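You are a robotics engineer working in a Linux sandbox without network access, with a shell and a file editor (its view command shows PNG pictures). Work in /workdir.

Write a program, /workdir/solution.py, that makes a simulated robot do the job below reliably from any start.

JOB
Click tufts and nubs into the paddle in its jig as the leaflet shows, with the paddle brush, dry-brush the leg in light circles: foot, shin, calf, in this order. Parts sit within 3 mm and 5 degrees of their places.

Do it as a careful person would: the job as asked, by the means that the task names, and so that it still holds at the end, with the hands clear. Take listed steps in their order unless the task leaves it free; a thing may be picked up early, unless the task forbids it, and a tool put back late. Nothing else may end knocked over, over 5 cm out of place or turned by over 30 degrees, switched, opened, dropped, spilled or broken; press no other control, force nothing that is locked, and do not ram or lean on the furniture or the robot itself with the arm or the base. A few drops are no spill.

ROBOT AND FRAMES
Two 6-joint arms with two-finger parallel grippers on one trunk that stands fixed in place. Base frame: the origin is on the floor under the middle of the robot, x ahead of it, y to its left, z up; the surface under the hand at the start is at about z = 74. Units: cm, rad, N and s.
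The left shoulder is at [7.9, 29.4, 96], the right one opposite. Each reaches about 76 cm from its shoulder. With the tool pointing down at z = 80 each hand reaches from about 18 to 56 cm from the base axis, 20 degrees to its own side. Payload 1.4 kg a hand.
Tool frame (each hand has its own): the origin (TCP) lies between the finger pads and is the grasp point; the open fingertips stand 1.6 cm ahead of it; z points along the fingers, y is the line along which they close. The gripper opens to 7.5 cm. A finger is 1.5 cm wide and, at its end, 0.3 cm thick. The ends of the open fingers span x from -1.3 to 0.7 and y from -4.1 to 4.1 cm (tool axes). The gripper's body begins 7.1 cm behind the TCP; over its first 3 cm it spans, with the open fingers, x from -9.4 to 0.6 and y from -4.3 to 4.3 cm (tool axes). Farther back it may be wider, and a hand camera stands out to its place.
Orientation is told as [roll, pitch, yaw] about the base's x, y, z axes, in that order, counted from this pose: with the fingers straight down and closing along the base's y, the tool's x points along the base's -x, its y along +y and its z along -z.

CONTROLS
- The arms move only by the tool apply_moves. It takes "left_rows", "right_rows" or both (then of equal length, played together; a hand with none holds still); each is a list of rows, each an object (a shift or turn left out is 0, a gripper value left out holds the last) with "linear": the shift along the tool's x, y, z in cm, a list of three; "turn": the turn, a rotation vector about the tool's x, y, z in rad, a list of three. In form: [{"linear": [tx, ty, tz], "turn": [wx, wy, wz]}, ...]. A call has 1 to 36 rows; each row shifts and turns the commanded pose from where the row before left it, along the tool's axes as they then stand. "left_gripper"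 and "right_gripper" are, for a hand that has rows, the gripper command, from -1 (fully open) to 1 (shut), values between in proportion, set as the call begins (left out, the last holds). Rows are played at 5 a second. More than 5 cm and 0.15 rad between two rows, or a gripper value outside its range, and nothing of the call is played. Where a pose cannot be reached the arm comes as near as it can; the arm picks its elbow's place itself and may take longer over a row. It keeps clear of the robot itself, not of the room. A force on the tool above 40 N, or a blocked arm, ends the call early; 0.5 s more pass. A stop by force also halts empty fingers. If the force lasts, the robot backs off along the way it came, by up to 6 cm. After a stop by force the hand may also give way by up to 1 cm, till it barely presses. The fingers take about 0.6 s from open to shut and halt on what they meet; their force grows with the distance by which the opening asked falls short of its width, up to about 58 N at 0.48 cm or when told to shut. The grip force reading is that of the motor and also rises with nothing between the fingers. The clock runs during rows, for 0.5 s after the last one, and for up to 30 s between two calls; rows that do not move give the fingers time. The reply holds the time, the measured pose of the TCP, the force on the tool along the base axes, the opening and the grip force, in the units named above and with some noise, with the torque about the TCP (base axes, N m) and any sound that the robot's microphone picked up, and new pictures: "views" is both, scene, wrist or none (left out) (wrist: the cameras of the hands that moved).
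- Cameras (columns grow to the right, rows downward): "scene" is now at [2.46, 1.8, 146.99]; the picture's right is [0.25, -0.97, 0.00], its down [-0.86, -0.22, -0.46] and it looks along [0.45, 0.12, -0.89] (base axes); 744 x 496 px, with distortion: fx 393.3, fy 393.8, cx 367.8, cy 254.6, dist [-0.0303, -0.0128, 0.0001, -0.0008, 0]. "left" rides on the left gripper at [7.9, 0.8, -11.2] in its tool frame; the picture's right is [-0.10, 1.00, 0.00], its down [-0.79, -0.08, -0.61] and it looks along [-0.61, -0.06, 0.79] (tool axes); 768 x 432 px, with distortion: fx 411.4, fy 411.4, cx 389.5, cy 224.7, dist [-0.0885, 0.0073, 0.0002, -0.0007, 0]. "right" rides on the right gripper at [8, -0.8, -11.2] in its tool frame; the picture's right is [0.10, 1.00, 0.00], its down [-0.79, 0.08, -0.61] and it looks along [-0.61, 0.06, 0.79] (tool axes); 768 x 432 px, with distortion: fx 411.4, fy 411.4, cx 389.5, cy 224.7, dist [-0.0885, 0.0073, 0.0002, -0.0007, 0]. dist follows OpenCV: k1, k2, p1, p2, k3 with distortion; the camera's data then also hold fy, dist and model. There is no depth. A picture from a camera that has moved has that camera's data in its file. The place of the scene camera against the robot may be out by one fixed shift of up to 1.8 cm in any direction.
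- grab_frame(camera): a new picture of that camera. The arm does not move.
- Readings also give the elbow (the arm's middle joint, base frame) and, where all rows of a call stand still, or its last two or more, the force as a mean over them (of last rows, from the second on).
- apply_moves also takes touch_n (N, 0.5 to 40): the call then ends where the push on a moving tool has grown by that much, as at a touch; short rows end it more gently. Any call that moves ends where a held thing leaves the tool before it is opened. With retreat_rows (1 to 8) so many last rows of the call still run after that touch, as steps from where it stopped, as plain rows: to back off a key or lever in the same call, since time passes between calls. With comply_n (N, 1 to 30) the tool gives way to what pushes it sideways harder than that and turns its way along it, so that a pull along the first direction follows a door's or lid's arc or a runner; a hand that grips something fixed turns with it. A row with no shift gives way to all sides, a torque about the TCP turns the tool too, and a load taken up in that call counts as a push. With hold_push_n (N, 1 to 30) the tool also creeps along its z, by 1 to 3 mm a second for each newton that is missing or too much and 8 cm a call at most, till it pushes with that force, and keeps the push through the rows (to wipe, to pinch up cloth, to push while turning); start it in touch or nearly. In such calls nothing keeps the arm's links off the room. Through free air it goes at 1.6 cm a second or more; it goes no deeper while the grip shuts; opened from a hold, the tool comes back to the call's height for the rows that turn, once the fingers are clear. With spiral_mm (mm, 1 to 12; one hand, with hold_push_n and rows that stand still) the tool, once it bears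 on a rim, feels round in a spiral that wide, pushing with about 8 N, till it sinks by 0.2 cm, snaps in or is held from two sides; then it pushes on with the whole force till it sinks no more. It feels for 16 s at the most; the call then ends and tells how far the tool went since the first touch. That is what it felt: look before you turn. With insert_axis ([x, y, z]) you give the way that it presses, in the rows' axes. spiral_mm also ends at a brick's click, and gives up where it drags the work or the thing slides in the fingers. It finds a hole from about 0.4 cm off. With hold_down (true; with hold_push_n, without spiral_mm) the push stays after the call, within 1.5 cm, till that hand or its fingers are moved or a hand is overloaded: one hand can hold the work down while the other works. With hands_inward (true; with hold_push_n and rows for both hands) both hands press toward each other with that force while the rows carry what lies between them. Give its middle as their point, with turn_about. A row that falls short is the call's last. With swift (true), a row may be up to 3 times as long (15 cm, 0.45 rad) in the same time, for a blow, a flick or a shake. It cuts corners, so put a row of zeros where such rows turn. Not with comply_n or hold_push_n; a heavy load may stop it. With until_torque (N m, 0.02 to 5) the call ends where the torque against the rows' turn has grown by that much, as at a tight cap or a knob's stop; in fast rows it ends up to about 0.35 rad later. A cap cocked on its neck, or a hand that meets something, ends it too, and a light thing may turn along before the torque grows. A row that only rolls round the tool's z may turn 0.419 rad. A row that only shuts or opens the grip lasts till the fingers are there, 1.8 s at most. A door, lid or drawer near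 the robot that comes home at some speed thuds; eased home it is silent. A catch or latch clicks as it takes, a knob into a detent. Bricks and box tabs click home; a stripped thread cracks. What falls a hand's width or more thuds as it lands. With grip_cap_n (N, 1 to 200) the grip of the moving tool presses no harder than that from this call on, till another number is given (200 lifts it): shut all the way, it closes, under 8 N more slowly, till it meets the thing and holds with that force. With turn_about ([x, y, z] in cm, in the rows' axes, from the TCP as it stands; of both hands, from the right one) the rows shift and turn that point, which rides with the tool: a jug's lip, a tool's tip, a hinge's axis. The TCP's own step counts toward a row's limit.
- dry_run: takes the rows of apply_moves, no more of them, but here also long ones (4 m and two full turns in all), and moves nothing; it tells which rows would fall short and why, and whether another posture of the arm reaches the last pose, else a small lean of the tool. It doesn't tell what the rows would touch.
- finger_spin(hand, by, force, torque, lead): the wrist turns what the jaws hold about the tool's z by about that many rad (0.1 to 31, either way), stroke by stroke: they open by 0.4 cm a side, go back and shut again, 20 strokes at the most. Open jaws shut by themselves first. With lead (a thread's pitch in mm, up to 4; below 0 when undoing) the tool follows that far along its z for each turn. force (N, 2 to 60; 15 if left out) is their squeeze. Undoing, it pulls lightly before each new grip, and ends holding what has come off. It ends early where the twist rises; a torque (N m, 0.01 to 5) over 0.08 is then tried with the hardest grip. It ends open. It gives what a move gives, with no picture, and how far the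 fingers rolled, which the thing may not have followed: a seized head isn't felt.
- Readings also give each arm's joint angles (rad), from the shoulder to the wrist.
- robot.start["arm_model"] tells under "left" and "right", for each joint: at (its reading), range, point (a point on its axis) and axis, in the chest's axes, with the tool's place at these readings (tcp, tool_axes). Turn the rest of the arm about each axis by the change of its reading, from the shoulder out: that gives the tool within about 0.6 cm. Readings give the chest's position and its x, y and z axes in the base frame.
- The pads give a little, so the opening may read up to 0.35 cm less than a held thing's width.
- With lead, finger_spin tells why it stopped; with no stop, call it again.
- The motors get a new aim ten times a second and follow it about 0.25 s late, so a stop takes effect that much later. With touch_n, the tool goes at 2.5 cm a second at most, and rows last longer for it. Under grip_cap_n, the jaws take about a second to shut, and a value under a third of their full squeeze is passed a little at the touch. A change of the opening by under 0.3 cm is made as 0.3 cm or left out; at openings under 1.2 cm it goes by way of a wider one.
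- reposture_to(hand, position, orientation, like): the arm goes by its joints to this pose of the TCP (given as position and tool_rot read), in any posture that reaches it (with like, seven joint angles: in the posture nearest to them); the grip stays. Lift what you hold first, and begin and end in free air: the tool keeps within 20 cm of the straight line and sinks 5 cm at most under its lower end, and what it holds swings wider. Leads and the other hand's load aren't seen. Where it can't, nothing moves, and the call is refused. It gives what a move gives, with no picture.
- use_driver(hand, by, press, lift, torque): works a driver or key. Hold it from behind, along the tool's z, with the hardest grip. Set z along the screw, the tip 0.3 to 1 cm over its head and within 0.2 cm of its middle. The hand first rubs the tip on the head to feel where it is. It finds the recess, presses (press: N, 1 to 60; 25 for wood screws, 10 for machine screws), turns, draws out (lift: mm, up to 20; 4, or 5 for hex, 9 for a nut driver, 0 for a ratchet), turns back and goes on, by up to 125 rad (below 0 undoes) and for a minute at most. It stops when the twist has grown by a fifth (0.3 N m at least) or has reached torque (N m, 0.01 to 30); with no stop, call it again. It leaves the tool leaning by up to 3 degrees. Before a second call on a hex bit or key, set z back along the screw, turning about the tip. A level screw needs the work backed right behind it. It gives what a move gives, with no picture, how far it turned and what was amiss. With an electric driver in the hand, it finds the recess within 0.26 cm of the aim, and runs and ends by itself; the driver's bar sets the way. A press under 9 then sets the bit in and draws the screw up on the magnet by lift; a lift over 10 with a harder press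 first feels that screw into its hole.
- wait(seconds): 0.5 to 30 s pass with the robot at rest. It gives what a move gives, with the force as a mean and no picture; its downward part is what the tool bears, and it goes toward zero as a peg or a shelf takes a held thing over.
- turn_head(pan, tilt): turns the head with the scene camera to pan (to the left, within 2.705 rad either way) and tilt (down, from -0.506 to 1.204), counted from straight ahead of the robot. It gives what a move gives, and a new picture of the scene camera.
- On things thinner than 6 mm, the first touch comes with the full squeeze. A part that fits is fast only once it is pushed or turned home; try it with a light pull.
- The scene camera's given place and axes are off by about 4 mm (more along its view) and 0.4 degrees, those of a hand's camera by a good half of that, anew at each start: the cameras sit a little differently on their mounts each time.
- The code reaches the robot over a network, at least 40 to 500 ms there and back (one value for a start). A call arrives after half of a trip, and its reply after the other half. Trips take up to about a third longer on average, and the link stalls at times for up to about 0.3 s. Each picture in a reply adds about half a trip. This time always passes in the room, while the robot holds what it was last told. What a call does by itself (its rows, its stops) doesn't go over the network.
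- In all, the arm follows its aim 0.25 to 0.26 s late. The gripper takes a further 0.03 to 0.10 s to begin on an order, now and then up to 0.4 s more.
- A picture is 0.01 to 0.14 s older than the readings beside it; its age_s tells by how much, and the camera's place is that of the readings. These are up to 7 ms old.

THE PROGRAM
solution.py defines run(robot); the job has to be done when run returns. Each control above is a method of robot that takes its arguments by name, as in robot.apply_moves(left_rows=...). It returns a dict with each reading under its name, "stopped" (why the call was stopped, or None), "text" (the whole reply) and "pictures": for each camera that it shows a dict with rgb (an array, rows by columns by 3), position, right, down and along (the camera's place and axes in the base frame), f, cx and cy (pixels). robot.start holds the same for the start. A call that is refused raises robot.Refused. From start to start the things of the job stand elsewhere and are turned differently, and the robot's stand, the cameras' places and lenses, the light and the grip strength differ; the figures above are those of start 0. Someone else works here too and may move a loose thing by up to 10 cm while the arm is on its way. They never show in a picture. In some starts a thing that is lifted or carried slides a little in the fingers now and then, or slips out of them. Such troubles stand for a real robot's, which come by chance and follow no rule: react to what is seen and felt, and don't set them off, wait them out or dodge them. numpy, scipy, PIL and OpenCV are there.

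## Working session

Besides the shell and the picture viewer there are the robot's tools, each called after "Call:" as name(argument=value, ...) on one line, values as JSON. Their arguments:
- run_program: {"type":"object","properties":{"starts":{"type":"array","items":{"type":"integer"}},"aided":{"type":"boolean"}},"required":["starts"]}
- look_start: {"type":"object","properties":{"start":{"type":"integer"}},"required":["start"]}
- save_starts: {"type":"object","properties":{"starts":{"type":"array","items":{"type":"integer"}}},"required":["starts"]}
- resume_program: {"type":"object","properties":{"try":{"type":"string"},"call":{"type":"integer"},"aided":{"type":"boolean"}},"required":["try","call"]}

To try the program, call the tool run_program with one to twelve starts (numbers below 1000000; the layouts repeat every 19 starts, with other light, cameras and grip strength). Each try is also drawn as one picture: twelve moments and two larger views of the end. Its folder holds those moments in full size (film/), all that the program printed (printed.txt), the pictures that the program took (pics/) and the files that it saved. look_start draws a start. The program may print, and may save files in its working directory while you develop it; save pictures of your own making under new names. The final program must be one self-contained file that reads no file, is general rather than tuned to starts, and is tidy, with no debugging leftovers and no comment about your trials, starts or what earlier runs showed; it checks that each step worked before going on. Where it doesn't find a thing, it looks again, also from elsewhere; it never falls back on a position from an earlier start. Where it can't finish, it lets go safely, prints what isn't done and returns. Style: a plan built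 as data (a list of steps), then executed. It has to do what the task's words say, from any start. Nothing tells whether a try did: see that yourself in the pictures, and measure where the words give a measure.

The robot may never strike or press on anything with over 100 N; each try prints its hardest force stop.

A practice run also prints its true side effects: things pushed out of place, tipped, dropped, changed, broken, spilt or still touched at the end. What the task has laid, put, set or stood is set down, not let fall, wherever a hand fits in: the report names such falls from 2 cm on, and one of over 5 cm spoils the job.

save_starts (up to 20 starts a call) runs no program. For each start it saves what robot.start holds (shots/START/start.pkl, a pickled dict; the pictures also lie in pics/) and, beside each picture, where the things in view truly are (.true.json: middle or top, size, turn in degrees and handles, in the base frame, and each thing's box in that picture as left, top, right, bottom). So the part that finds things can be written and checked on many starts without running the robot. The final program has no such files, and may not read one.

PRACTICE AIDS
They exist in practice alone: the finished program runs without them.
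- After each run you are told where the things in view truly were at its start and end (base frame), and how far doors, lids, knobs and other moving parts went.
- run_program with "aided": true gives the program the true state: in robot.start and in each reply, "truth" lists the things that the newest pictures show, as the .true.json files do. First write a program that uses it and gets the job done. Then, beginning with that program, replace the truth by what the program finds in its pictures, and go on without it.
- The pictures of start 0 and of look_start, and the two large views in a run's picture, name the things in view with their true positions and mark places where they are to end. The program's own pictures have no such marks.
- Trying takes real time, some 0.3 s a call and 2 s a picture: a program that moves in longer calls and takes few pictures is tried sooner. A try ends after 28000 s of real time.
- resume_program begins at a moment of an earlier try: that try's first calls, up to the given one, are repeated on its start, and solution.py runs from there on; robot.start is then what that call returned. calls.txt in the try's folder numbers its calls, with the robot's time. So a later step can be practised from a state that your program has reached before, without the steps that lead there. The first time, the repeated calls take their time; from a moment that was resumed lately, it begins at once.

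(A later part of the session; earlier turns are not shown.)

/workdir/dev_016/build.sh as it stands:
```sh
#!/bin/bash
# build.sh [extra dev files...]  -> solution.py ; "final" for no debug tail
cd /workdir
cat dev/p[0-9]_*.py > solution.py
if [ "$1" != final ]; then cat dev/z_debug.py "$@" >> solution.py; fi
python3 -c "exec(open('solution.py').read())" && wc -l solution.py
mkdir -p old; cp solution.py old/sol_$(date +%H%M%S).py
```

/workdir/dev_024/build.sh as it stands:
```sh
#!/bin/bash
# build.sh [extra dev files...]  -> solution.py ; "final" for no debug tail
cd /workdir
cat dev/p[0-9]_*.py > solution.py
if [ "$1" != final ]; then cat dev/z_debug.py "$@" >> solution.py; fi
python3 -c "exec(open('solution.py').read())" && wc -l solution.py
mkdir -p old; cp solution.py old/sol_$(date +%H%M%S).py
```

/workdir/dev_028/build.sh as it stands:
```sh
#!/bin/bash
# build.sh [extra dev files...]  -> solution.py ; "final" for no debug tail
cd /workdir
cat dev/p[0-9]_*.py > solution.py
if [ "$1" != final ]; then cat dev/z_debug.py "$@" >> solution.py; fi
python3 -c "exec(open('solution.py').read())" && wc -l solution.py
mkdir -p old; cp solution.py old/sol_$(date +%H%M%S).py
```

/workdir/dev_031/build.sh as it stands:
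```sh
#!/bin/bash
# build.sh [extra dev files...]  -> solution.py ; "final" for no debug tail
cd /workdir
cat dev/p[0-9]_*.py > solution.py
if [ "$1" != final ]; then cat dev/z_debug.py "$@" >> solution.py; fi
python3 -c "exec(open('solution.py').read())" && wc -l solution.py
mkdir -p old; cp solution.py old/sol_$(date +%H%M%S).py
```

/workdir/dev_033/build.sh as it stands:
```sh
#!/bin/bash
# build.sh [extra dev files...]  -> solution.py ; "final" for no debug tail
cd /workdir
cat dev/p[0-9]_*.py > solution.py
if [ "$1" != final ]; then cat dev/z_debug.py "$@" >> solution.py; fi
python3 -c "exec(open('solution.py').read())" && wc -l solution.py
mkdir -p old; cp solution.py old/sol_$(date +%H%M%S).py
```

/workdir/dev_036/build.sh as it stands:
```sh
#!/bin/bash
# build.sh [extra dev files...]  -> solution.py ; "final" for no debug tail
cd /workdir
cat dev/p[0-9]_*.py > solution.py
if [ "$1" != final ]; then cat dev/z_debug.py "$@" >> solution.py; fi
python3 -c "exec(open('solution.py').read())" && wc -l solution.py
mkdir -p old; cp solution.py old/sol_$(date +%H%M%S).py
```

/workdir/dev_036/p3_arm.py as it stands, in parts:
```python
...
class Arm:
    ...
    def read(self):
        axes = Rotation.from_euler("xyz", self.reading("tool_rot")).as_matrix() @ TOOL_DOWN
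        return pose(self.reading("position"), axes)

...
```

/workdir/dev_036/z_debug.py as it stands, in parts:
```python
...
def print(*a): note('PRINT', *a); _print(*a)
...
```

```bash
cd /workdir; N=runs/038_start306/notes.txt; awk '/== check the left/,/== turn the bristles down/' $N | cut -c1-220 | head -60
```

```text
== check the left hand against the board
  #9 p10 t508.4  R10 open 7.49 F[-2.0, 1.1, -1.4] 
  #10 p11 t512.5  L16 open 7.49 F[-6.8, 5.1, -2.1] 
      fix [-0.88 -0.55 -0.10] [-1.10 1.19 0.61] tip [-9.56 -9.35 90.24] sup 0.58
  #11 p12 t514.4  L3 open 7.49 F[0.7, -1.3, 1.5] 
      fix [-0.29 0.08 -0.35] [-0.48 -0.02 -0.06] tip [-7.20 -10.40 86.93] sup 0.55
== see where the leg lies now
  #12 p12 t518.5  L14 open 7.49 F[-2.5, -1.7, -0.5] 
  #13 p13 t519.8 turn_head 
== take the brush
TAKE_BRUSH
      WAY left True False [0.00 0.00 1.00] -15.1 0.35 [0.00 0.00 0.00 0.00 0.00 0.00]
  #14 p14 t524.4  L14 open 4.72 F[-2.9, 2.4, 0.1] 
      fix [-0.12 0.00 -0.05] [-0.38 0.22 -0.03] tip [-15.25 -0.60 84.20] sup 0.66
  #15 p15 t526.3  L4 open 4.72 F[0.0, 0.9, 1.5] 
      fix [0.28 -0.31 -0.22] [-0.11 -0.53 -0.12] tip [-14.96 -0.74 79.24] sup 0.59
      miss [0.39 0.74 -3.30]
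  #16 p15 t528.8  L7 open 4.68 F[-8.5, -1.2, 34.1] 
      TRUTH [49.8, 5.9, 77.4] 0 [76.6, 78.2] dir [1.00 -0.05 0.00] mine [-7.00 0.00 77.40] 0.0 [1.00 -0.00 0.00]
  #17 p15 t530.1  L2 open 0.00 F[-3.2, 1.8, 12.6] stops so far: 1, the hardest at 43 N | stopped in row 2 (left hand): the force on the tool passed its limit at 43 N (the readings are from after the stop); the commanded 
PRINT Mishap while trying to take the brush: stopped in row 2 (left hand): the force on the tool passed its limit at 43 N (the readings are from after the stop).
RECOVER
  #18 p15 t531.3  L1 open 1.01 F[-1.1, 0.5, 14.0] stops so far: 1, the hardest at 43 N
  #19 p15 t533.5  L6 open 1.01 F[0.3, -0.1, -2.0] stops so far: 1, the hardest at 43 N
  #20 p15 t536.7  L12 open 1.01 F[-2.5, -1.2, -1.8] stops so far: 1, the hardest at 43 N
  #21 p15 t537.9  R1 open 7.49 F[0.0, -0.3, -0.1] stops so far: 1, the hardest at 43 N
  #22 p16 t539.3 turn_head stops so far: 1, the hardest at 43 N
== take the brush
TAKE_BRUSH
      WAY left True False [0.00 0.00 1.00] -15.1 0.35 [0.00 0.00 0.00 0.00 0.00 0.00]
  #23 p17 t543.5  L14 open 4.72 F[-3.3, 2.9, 0.0] stops so far: 1, the hardest at 43 N
      fix [-0.12 0.14 0.12] [-0.23 0.25 0.27] tip [-15.24 0.41 83.59] sup 0.57
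  #24 p18 t545.3  L4 open 4.72 F[-0.1, 0.2, 2.5] stops so far: 1, the hardest at 43 N
      fix [0.09 -0.01 -0.07] [0.21 -0.07 0.47] tip [-15.17 0.32 78.46] sup 0.63
      miss [0.62 0.55 -2.52]
  #25 p18 t547.9  L5 open 4.72 F[-0.7, -0.3, 1.8] stops so far: 1, the hardest at 43 N
      TRUTH [49.9, 6.0, 77.4] 0 [76.6, 78.2] dir [1.00 -0.07 0.00] mine [-6.99 0.42 77.40] 0.0 [1.00 -0.06 0.00]
  #26 p18 t549.3  L2 open 2.34 F[2.5, -2.9, 4.2] stops so far: 1, the hardest at 43 N
      GRIP [0.21 -0.00 -0.22 0.00 -0.53 -0.00]
  #27 p19 t551.4  L6 open 2.34 F[0.6, -0.2, -3.8] stops so far: 1, the hardest at 43 N
      fix [-0.14 0.28 0.24] [-0.00 0.26 -0.33] tip [-14.68 1.24 80.41] sup 0.87
      BRUSH True 0.96 [0.75 -0.05 -0.44 -0.58 -0.77 -0.42]
      TRUTH [49.6, 5.9, 81.6] 1 [80.6, 82.6] dir [1.00 -0.07 -0.02] mine [-6.58 0.67 81.53] 0.5 [1.00 -0.07 -0.00]
== turn the bristles down
```

```bash
cd /workdir; N=runs/038_start306/notes.txt; awk '/== make sure/,0' $N | grep -E "PRESS_HOME|part |PRINT|FOUND|SIGHT|FIND_PART|miss" | cut -c1-170 | head -70; sed -n 308,326p dev/p5_assembly.py
```

```text
PRESS_HOME
      part pale 0.91 [-0.02 0.02 0.02 0.36 0.03 0.02] paddle [-0.37 0.12 -0.06]
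      miss [0.37 -0.72 -0.37]
      miss [-0.12 -0.15 -0.16]
      miss [0.03 -0.10 -1.21]
      miss [-0.02 -0.05 -0.12]
PRESS_HOME
      part pale 0.95 [-0.02 0.02 0.02 0.34 0.07 -0.04] paddle [-0.33 0.10 -0.17]
      miss [0.10 -0.44 -0.46]
      miss [0.00 -0.19 -0.06]
      miss [-0.05 -0.02 -1.29]
      miss [0.07 -0.06 -0.11]
PRESS_HOME
      part dark 0.4 [-0.02 0.03 -0.01 -0.39 0.16 -0.01] paddle [-0.27 0.05 -0.38]
PRINT Mishap while trying to make sure that all parts are still in: no part stands in the third left hole.
FIND_PART
      SIGHT [-4.63 3.03 77.40] [1.32 -1.40 79.00]
      SIGHT [-3.87 -10.47 77.40] [-14.26 1.52 76.20] [11.52 14.46 74.80] [11.14 11.56 74.80] [12.44 5.52 74.80] [2.12 -2.87 79.00] [6.11 -20.82 76.20] [4.52 -4.18 77.40] 
      SIGHT [-5.97 2.58 78.25] [0.00 2.31 79.85] [-10.51 1.73 77.05] [-4.69 -9.43 78.25] [-12.57 1.72 77.05] [-14.48 1.87 77.05] [-3.16 3.80 78.25] [1.46 12.48 80.82] [1.
      SIGHT [-10.39 -6.05 76.20] [-0.23 0.83 79.00] [-6.40 1.37 77.40] [3.73 -6.97 76.20] [-3.16 3.68 77.40] [2.57 1.04 79.00] [-1.57 -5.52 76.20] [-2.18 -4.02 77.40] [-4
      SIGHT [-10.38 -4.96 77.05] [-0.84 1.72 79.85] [-6.60 2.14 78.25] [2.02 -4.21 78.25] [3.02 -5.83 77.05] [-25.72 -13.60 75.65] [-8.50 1.62 77.05] [-25.73 -7.84 75.65]
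      FOUND [-1.41 2.57 79.14] [-0.00 0.00 1.00]
PRESS_HOME
      part dark 0.42 [-0.02 0.01 -0.01 -0.41 0.12 -0.00] paddle [-0.25 0.04 -0.33]
PRINT Mishap while trying to make sure that all parts are still in: no part stands in the third left hole.
FIND_PART
      SIGHT [-0.18 2.73 79.00] [-4.40 3.11 77.40] [1.32 -1.40 79.00] [-22.96 -32.23 74.80]
      SIGHT [-5.02 2.72 77.40] [2.32 -11.12 77.40] [3.62 -12.58 76.20] [-9.22 1.52 76.20] [-2.81 3.78 77.40] [3.44 -3.93 77.40] [10.97 14.32 74.80] [10.96 11.54 74.80] [-
      SIGHT [-0.44 2.34 79.85] [-5.53 3.00 78.25] [1.41 -10.08 78.25] [-9.48 1.84 77.05] [7.06 4.47 78.25] [7.82 13.52 77.05] [7.81 11.08 77.05] [-3.79 -0.43 79.85] [9.78
      SIGHT [-0.74 1.02 79.00] [-3.42 3.69 77.40] [11.68 -4.79 74.80] [-5.92 1.41 77.40] [12.19 9.98 74.80] [12.13 12.25 74.80] [3.01 -7.36 76.20] [12.10 5.90 74.80] [-5.
      SIGHT [-1.10 1.95 79.85] [-3.59 4.37 78.25] [-8.16 1.81 77.05] [10.80 -3.80 75.65] [2.09 3.98 78.25] [-10.64 1.82 77.05] [-16.96 1.84 77.05] [-14.09 1.79 77.05] [-0
      SIGHT [0.24 1.47 79.00] [-2.17 -10.51 77.40] [-5.00 2.77 77.40] [10.93 11.94 74.80] [-3.70 -6.77 76.20] [11.55 2.39 74.80] [10.99 9.35 74.80] [3.29 -4.80 77.40] [11
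      SIGHT [-0.56 2.08 79.85] [-2.75 -9.30 78.25] [-5.42 3.24 78.25] [-1.18 4.16 78.25] [-8.92 1.68 77.05] [6.89 4.09 78.25] [7.97 11.85 77.05] [8.51 3.50 77.05] [-12.77
      SIGHT [-5.13 2.72 77.40] [-1.76 -9.45 77.40] [-2.85 3.78 77.40] [11.06 13.45 74.80] [3.93 -4.20 77.40] [-3.67 -6.85 76.20] [2.60 -13.81 77.40] [5.46 -5.18 76.20] [4
      SIGHT [-0.26 2.37 79.85] [-5.72 3.03 78.25] [2.11 11.75 80.82] [-9.30 1.67 77.05] [7.72 12.81 77.05] [-12.08 1.82 77.05] [-3.56 4.03 78.25] [9.80 13.21 75.65] [-3.7
      SIGHT [-0.64 1.01 79.00] [-7.05 -6.35 76.20] [3.04 -6.65 76.20] [-6.37 1.40 77.40] [-3.26 3.67 77.40] [-2.33 -5.39 76.20] [-2.69 -3.93 77.40] [11.32 -4.46 74.80] [1
      SIGHT [-1.04 1.86 79.85] [-7.06 -5.27 77.05] [2.52 -5.56 77.05] [1.77 -4.01 78.25] [-6.43 2.14 78.25] [-3.48 4.28 78.25] [10.44 -3.55 75.65] [-8.41 1.72 77.05] [-16
      SIGHT [0.51 1.50 79.00] [-5.19 -6.66 76.20] [-3.63 -10.48 77.40] [3.44 -4.80 77.40] [4.80 -6.08 76.20] [1.29 3.85 79.00] [11.01 12.66 74.80] [10.93 10.26 74.80] [10
      SIGHT [-0.39 2.11 79.85] [-5.22 3.10 78.25] [-2.66 3.96 78.25] [-6.26 -4.41 78.25] [-5.64 -5.73 77.05] [-4.20 -9.26 78.25] [2.47 -3.90 78.25] [-8.84 1.54 77.05] [3.
      SIGHT [-4.90 -10.11 77.40] [-6.97 -7.06 76.20] [11.50 13.97 74.80] [11.07 11.10 74.80] [11.36 5.53 74.80] [6.31 -22.06 76.20] [2.27 -3.01 79.00] [11.91 16.66 74.80]
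      SIGHT [-0.06 2.25 79.85] [-6.12 2.44 78.25] [-5.66 -9.06 78.25] [-11.03 1.74 77.05] [-13.03 1.71 77.05] [-15.57 1.85 77.05] [1.41 12.26 80.82] [-3.38 3.80 78.25] [-
      SIGHT [-9.92 -6.34 76.20] [-0.43 1.02 79.00] [-6.43 1.41 77.40] [3.64 -6.89 76.20] [-3.18 3.73 77.40] [-1.65 -5.42 76.20] [-2.25 -3.96 77.40] [2.61 0.91 79.00] [-4.
      SIGHT [-9.93 -5.26 77.05] [-1.01 1.88 79.85] [-6.63 2.16 78.25] [1.98 -4.21 78.25] [2.95 -5.78 77.05] [-25.74 -13.91 75.65] [-16.75 1.86 77.05] [-8.36 1.61 77.05] [
      SIGHT [-5.49 2.60 77.40] [0.75 1.58 79.00] [-8.07 -6.70 76.20] [1.91 -3.20 79.00] [4.01 -4.92 77.40] [5.59 -6.21 76.20] [10.99 12.08 74.80] [11.35 9.06 74.80] [11.3
      SIGHT [-0.29 2.20 79.85] [-6.08 3.10 78.25] [-8.49 -5.76 77.05] [-9.47 1.67 77.05] [1.89 11.93 80.82] [2.90 -4.01 78.25] [6.76 3.82 78.25] [-11.47 1.75 77.05] [7.59
      SIGHT [0.41 1.92 79.00] [3.46 -3.87 77.40] [5.00 -14.90 76.20] [-4.86 2.78 77.40] [-2.97 3.67 77.40] [13.04 1.73 74.80] [11.01 12.69 74.80] [11.07 10.26 74.80] [5.6
      SIGHT [-0.47 2.25 79.85] [2.66 -12.11 78.25] [4.03 -13.74 77.05] [-5.34 3.02 78.25] [-3.74 -0.60 79.85] [-7.31 1.36 77.05] [11.76 1.99 75.65] [7.88 11.97 77.05] [7.
      SIGHT [-0.91 0.92 79.00] [-3.38 3.68 77.40] [-6.44 1.48 77.40] [11.82 9.40 74.80] [14.40 -8.11 74.80] [2.83 -7.41 76.20] [-3.15 -4.97 77.40] [0.86 4.14 77.40] [-2.9
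      SIGHT [-1.20 1.89 79.85] [-3.49 4.37 78.25] [-6.36 2.30 78.25] [1.74 -4.37 78.25] [-8.22 1.79 77.05] [2.71 4.09 78.25] [13.39 -6.92 75.65] [10.95 9.68 75.65] [2.38 
      SIGHT [-0.03 1.60 79.00] [-4.77 2.79 77.40] [-6.33 1.37 77.40] [-2.76 3.74 77.40] [2.95 -4.60 77.40] [4.09 -5.79 76.20] [1.15 3.71 79.00] [12.44 0.29 74.80] [10.92 
      SIGHT [-0.75 2.15 79.85] [-8.73 1.42 77.05] [-5.13 3.21 78.25] [-6.61 1.87 78.25] [-3.23 4.11 78.25] [2.15 -3.75 78.25] [8.07 10.96 77.05] [11.29 0.77 75.65] [8.17 
PRINT Mishap while trying to make sure that all parts are still in: the part is not to be seen.
FIND_PART
      SIGHT [1.06 -1.47 79.00] [-4.40 3.11 77.40]
      SIGHT [3.02 -12.49 77.40] [4.33 -14.02 76.20] [-4.91 2.75 77.40] [3.61 -3.83 77.40] [-6.23 1.44 77.40] [11.00 12.45 74.80] [-3.04 3.70 77.40] [12.50 2.21 74.80] [11
      SIGHT [-0.45 2.26 79.85] [2.09 -11.41 78.25] [3.40 -12.93 77.05] [-5.39 2.97 78.25] [-3.72 -0.57 79.85] [7.88 11.69 77.05] [-6.64 1.73 78.25] [6.48 -0.96 78.25] [9.
      SIGHT [2.83 -7.37 76.20] [-0.78 0.66 79.00] [-2.58 -6.60 76.20] [-2.81 -4.86 77.40] [-6.23 1.44 77.40] [-3.30 3.61 77.40] [-3.10 -2.55 79.00] [12.18 -6.35 74.80] [-
      SIGHT [2.36 -6.09 77.05] [1.70 -4.30 78.25] [-1.10 1.67 79.85] [-2.74 -5.37 77.05] [-6.18 2.28 78.25] [-3.42 4.32 78.25] [-2.96 -3.64 78.25] [11.27 -5.24 75.65] [3.
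      SIGHT [0.05 1.49 79.00] [3.25 -4.77 77.40] [4.49 -6.02 76.20] [-1.75 -10.09 77.40] [-4.80 2.81 77.40] [-3.05 3.71 77.40] [1.52 3.65 79.00] [11.41 0.58 74.80] [5.36 
      SIGHT [-0.72 2.07 79.85] [2.37 -3.88 78.25] [3.61 -5.13 77.05] [-2.33 -8.88 78.25] [-5.20 3.25 78.25] [-6.71 1.85 78.25] [-3.56 4.10 78.25] [-10.28 1.37 77.05] [3.1
      SIGHT [-5.07 2.72 77.40] [-1.78 -9.34 77.40] [-2.84 3.79 77.40] [11.04 13.79 74.80] [3.91 -4.19 77.40] [2.43 -13.82 77.40] [10.97 11.11 74.80] [5.42 -5.18 76.20] [3
      SIGHT [-0.22 2.33 79.85] [-5.64 3.04 78.25] [2.18 12.01 80.82] [-9.05 1.67 77.05] [-3.53 4.05 78.25] [7.73 13.12 77.05] [-11.93 1.81 77.05] [-3.84 -0.51 79.85] [9.7
      SIGHT [3.07 -6.68 76.20] [-0.62 1.03 79.00] [-6.95 -6.44 76.20] [-6.39 1.41 77.40] [-3.28 3.67 77.40] [-2.28 -5.50 76.20] [-2.64 -4.03 77.40] [11.20 -4.27 74.80] [0
      SIGHT [2.54 -5.57 77.05] [-6.97 -5.35 77.05] [-1.02 1.89 79.85] [1.80 -4.02 78.25] [-6.44 2.15 78.25] [-3.50 4.30 78.25] [10.33 -3.37 75.65] [-8.43 1.72 77.05] [-10
      SIGHT [0.42 1.57 79.00] [-3.35 -10.69 77.40] [-5.00 -6.65 76.20] [3.46 -4.78 77.40] [4.82 -6.03 76.20] [11.05 13.88 74.80] [10.97 11.48 74.80] [12.30 2.70 74.80] [1
      SIGHT [-0.46 2.16 79.85] [-5.18 3.10 78.25] [-3.93 -9.47 78.25] [-6.09 -4.44 78.25] [-8.96 1.63 77.05] [-2.59 4.01 78.25] [-5.45 -5.73 77.05] [2.50 -3.89 78.25] [-1
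      SIGHT [-5.41 2.13 77.40] [-4.77 -10.16 77.40] [-15.27 1.50 76.20] [-6.77 -7.16 76.20] [11.46 13.92 74.80] [11.13 11.03 74.80] [11.37 5.46 74.80] [2.16 -3.03 79.00] 
      SIGHT [-0.06 2.26 79.85] [-6.13 2.50 78.25] [-10.00 1.74 77.05] [-5.53 -9.11 78.25] [-12.17 1.74 77.05] [-15.43 1.88 77.05] [1.50 12.26 80.82] [-3.25 3.95 78.25] [-
      SIGHT [-9.97 -6.29 76.20] [-0.39 1.03 79.00] [-6.46 1.41 77.40] [3.65 -6.92 76.20] [-3.18 3.69 77.40] [-1.59 -5.44 76.20] [-2.19 -3.97 77.40] [2.61 1.00 79.00] [12.
      SIGHT [-9.97 -5.20 77.05] [-0.97 1.89 79.85] [-6.65 2.16 78.25] [1.99 -4.23 78.25] [2.96 -5.81 77.05] [-25.75 -13.88 75.65] [-16.85 1.84 77.05] [-8.45 1.66 77.05] [

def click_in(bench, kind, hole):
    """Clicks a part into a hole, and any that has come out of an earlier one."""
    if not bench.in_jig:
        put_back(bench)
    for kind, hole in LEAFLET[:LEAFLET.index((kind, hole)) + 1]:
        for part in [p for p in bench.parts if p.astray and hole not in bench.filled]:
            stand_up(bench, part)
            if part.kind == kind and norm(gap(part.frame, seat(bench, hole))[:3]) < 0.5:
                note_fitted(bench, part, hole)
        if hole not in bench.filled:
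            insert(bench, kind, hole)
    newest = list(bench.filled)[-1]
    suspects = sorted((h for h, part in bench.filled.items() if HEIGHT[part.kind] == HEIGHT[kind]),
                      key=lambda h: norm(np.subtract(HOLES[h], HOLES[newest])))
    for hole in suspects[:1] + suspects[:4]:
        if bench.link.clicks < len(bench.filled):
            press_home(bench, hole)
    if bench.link.clicks < len(bench.filled):
```

```bash
cd /workdir; python3 - <<'E'
import glob,re
for f in sorted(glob.glob('runs/03[345]_start*/notes.txt')):
    L=open(f).read().split('\n')
    ph=sum(l=='PRESS_HOME' for l in L)
    try: i=L.index('== take the brush')
    except ValueError: continue
    seg=L[i:i+16]; j=[k for k,l in enumerate(seg) if 'TRUTH' in l]
    if not j: continue
    j=j[0]; t=seg[j]
    d=re.search(r'dir \[(\S+) (\S+)',t).group(2); m=re.search(r'\[(\S+) (\S+) \S+\]$',t).group(2)
    print(f[5:17],'true',d,'mine',m,'sup',re.findall(r'sup (\S+)',' '.join(seg[:j])),re.search(r'F\[.*\]',seg[j-1]).group(0),[l.strip()[:40] for l in seg if 'BRUSH True' in l][:1],'PH',ph)
E
```

```text
033_start200 true -0.05 mine -0.05 sup ['0.7', '0.7'] F[-0.7, -0.1, 1.9] ['BRUSH True 0.96 [0.33 -0.07 -0.30 -0.37 '] PH 0
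033_start202 true -0.04 mine -0.04 sup ['0.86', '0.8'] F[-0.4, 0.1, 1.5] ['BRUSH True 0.96 [0.09 0.03 -0.09 0.03 -0'] PH 0
033_start204 true 0.00 mine -0.02 sup ['0.85', '0.82'] F[-0.6, -0.5, 2.0] ['BRUSH True 0.95 [0.01 0.05 -0.15 -0.28 -'] PH 0
033_start205 true 0.00 mine -0.00 sup ['0.81', '0.81'] F[-0.6, 0.5, 2.6] ['BRUSH True 0.96 [0.11 0.02 -0.21 0.15 -0'] PH 0
033_start207 true -0.09 mine -0.08 sup ['0.86', '0.8'] F[0.8, -1.3, 1.0] ['BRUSH True 0.92 [-0.02 0.04 0.02 -0.03 -'] PH 0
033_start208 true -0.02 mine -0.03 sup ['0.84', '0.83'] F[0.2, -0.4, 2.4] ['BRUSH True 0.96 [0.19 -0.01 -0.14 -0.35 '] PH 0
033_start209 true -0.02 mine -0.02 sup ['0.86', '0.81'] F[0.1, -0.8, 1.4] ['BRUSH True 0.95 [0.13 0.05 -0.13 -0.14 -'] PH 0
033_start217 true 0.00 mine 0.00 sup ['0.85', '0.81'] F[0.9, -0.7, 1.9] [] PH 0
034_start200 true -0.05 mine -0.04 sup ['0.81', '0.74'] F[-0.6, -0.1, 1.5] ['BRUSH True 0.94 [0.10 -0.06 -0.18 -0.39 '] PH 0
034_start202 true -0.02 mine -0.02 sup ['0.84', '0.8'] F[-0.1, -0.5, 1.5] ['BRUSH True 0.96 [0.02 0.02 -0.11 0.22 -0'] PH 0
034_start205 true 0.02 mine -0.01 sup ['0.82', '0.8'] F[0.0, 1.1, 1.8] ['BRUSH True 0.98 [0.18 0.01 -0.16 -0.29 -'] PH 0
034_start207 true -0.02 mine -0.02 sup ['0.87', '0.84'] F[-0.4, -0.8, 2.0] ['BRUSH True 0.96 [0.04 0.03 -0.10 -0.16 -'] PH 0
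034_start208 true -0.02 mine -0.02 sup ['0.84', '0.79'] F[0.1, -0.2, 2.2] ['BRUSH True 0.95 [0.06 0.08 -0.11 -0.31 -'] PH 0
034_start211 true -0.02 mine -0.03 sup ['0.83', '0.75'] F[-1.0, 0.7, 2.0] ['BRUSH True 0.95 [-0.05 0.03 -0.18 0.29 -'] PH 0
034_start212 true 0.00 mine -0.01 sup ['0.81', '0.81'] F[0.1, -0.4, 2.5] ['BRUSH True 0.97 [0.12 0.06 -0.13 0.20 -0'] PH 0
034_start213 true -0.02 mine -0.03 sup ['0.83', '0.79'] F[0.5, 0.3, 2.1] ['BRUSH True 0.86 [0.11 0.08 -0.12 -0.35 -'] PH 0
034_start214 true -0.02 mine -0.02 sup ['0.8', '0.78'] F[0.1, -1.9, 2.1] ['BRUSH True 0.96 [0.01 -0.00 -0.17 -0.26 '] PH 0
034_start215 true -0.02 mine -0.03 sup ['0.87', '0.77'] F[0.4, -1.0, 2.4] ['BRUSH True 0.96 [0.05 -0.07 -0.06 -0.25 '] PH 0
035_start213 true -0.02 mine -0.02 sup ['0.78', '0.82'] F[0.6, 0.9, 1.8] ['BRUSH True 0.96 [-0.04 0.05 -0.12 -0.10 '] PH 0
035_start301 true -0.05 mine -0.06 sup ['0.82', '0.81'] F[0.2, -0.4, 1.2] ['BRUSH True 0.96 [0.08 -0.02 -0.14 0.03 -'] PH 0
035_start302 true -0.03 mine -0.03 sup ['0.85', '0.84'] F[-0.1, -1.0, 2.5] ['BRUSH True 0.97 [-0.00 -0.05 -0.12 0.13 '] PH 0
035_start303 true -0.02 mine -0.02 sup ['0.85', '0.83'] F[-0.5, -0.2, 2.4] ['BRUSH True 0.97 [0.02 -0.06 -0.09 -0.15 '] PH 0
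035_start304 true 0.00 mine 0.01 sup ['0.85', '0.84'] F[-0.4, -0.6, 1.4] ['BRUSH True 0.97 [0.07 0.03 -0.13 -0.11 -'] PH 0
035_start305 true 0.04 mine 0.02 sup ['0.79', '0.74'] F[-0.4, -0.1, 1.7] ['BRUSH True 0.96 [-0.03 0.05 -0.03 -0.21 '] PH 0
035_start306 true -0.05 mine -0.05 sup ['0.8', '0.74'] F[0.2, -0.1, 1.6] ['BRUSH True 0.97 [-0.13 -0.04 -0.12 0.21 '] PH 0
035_start307 true -0.02 mine -0.03 sup ['0.81', '0.81'] F[0.5, -0.8, 2.6] ['BRUSH True 0.92 [0.10 0.02 -0.11 0.25 -0'] PH 0
035_start308 true 0.00 mine -0.03 sup ['0.85', '0.82'] F[-3.0, 2.6, 1.4] ['BRUSH True 0.95 [0.07 0.04 -0.12 -0.30 -'] PH 0
035_start309 true -0.02 mine -0.03 sup ['0.79', '0.78'] F[-0.6, 0.6, 1.4] ['BRUSH True 0.94 [-0.07 0.04 -0.14 -0.26 '] PH 0
035_start311 true 0.00 mine -0.00 sup ['0.82', '0.8'] F[-0.7, -0.3, 2.2] ['BRUSH True 0.97 [0.14 0.04 -0.15 0.22 -0'] PH 0
035_start312 true -0.02 mine -0.01 sup ['0.84', '0.83'] F[-0.5, -0.5, 1.3] ['BRUSH True 0.97 [0.02 -0.03 -0.15 -0.41 '] PH 0
```

```bash
cd /workdir; dev/build.sh final; cmp solution.py final_036.py && echo same
```

```text
1892 solution.py
same
```

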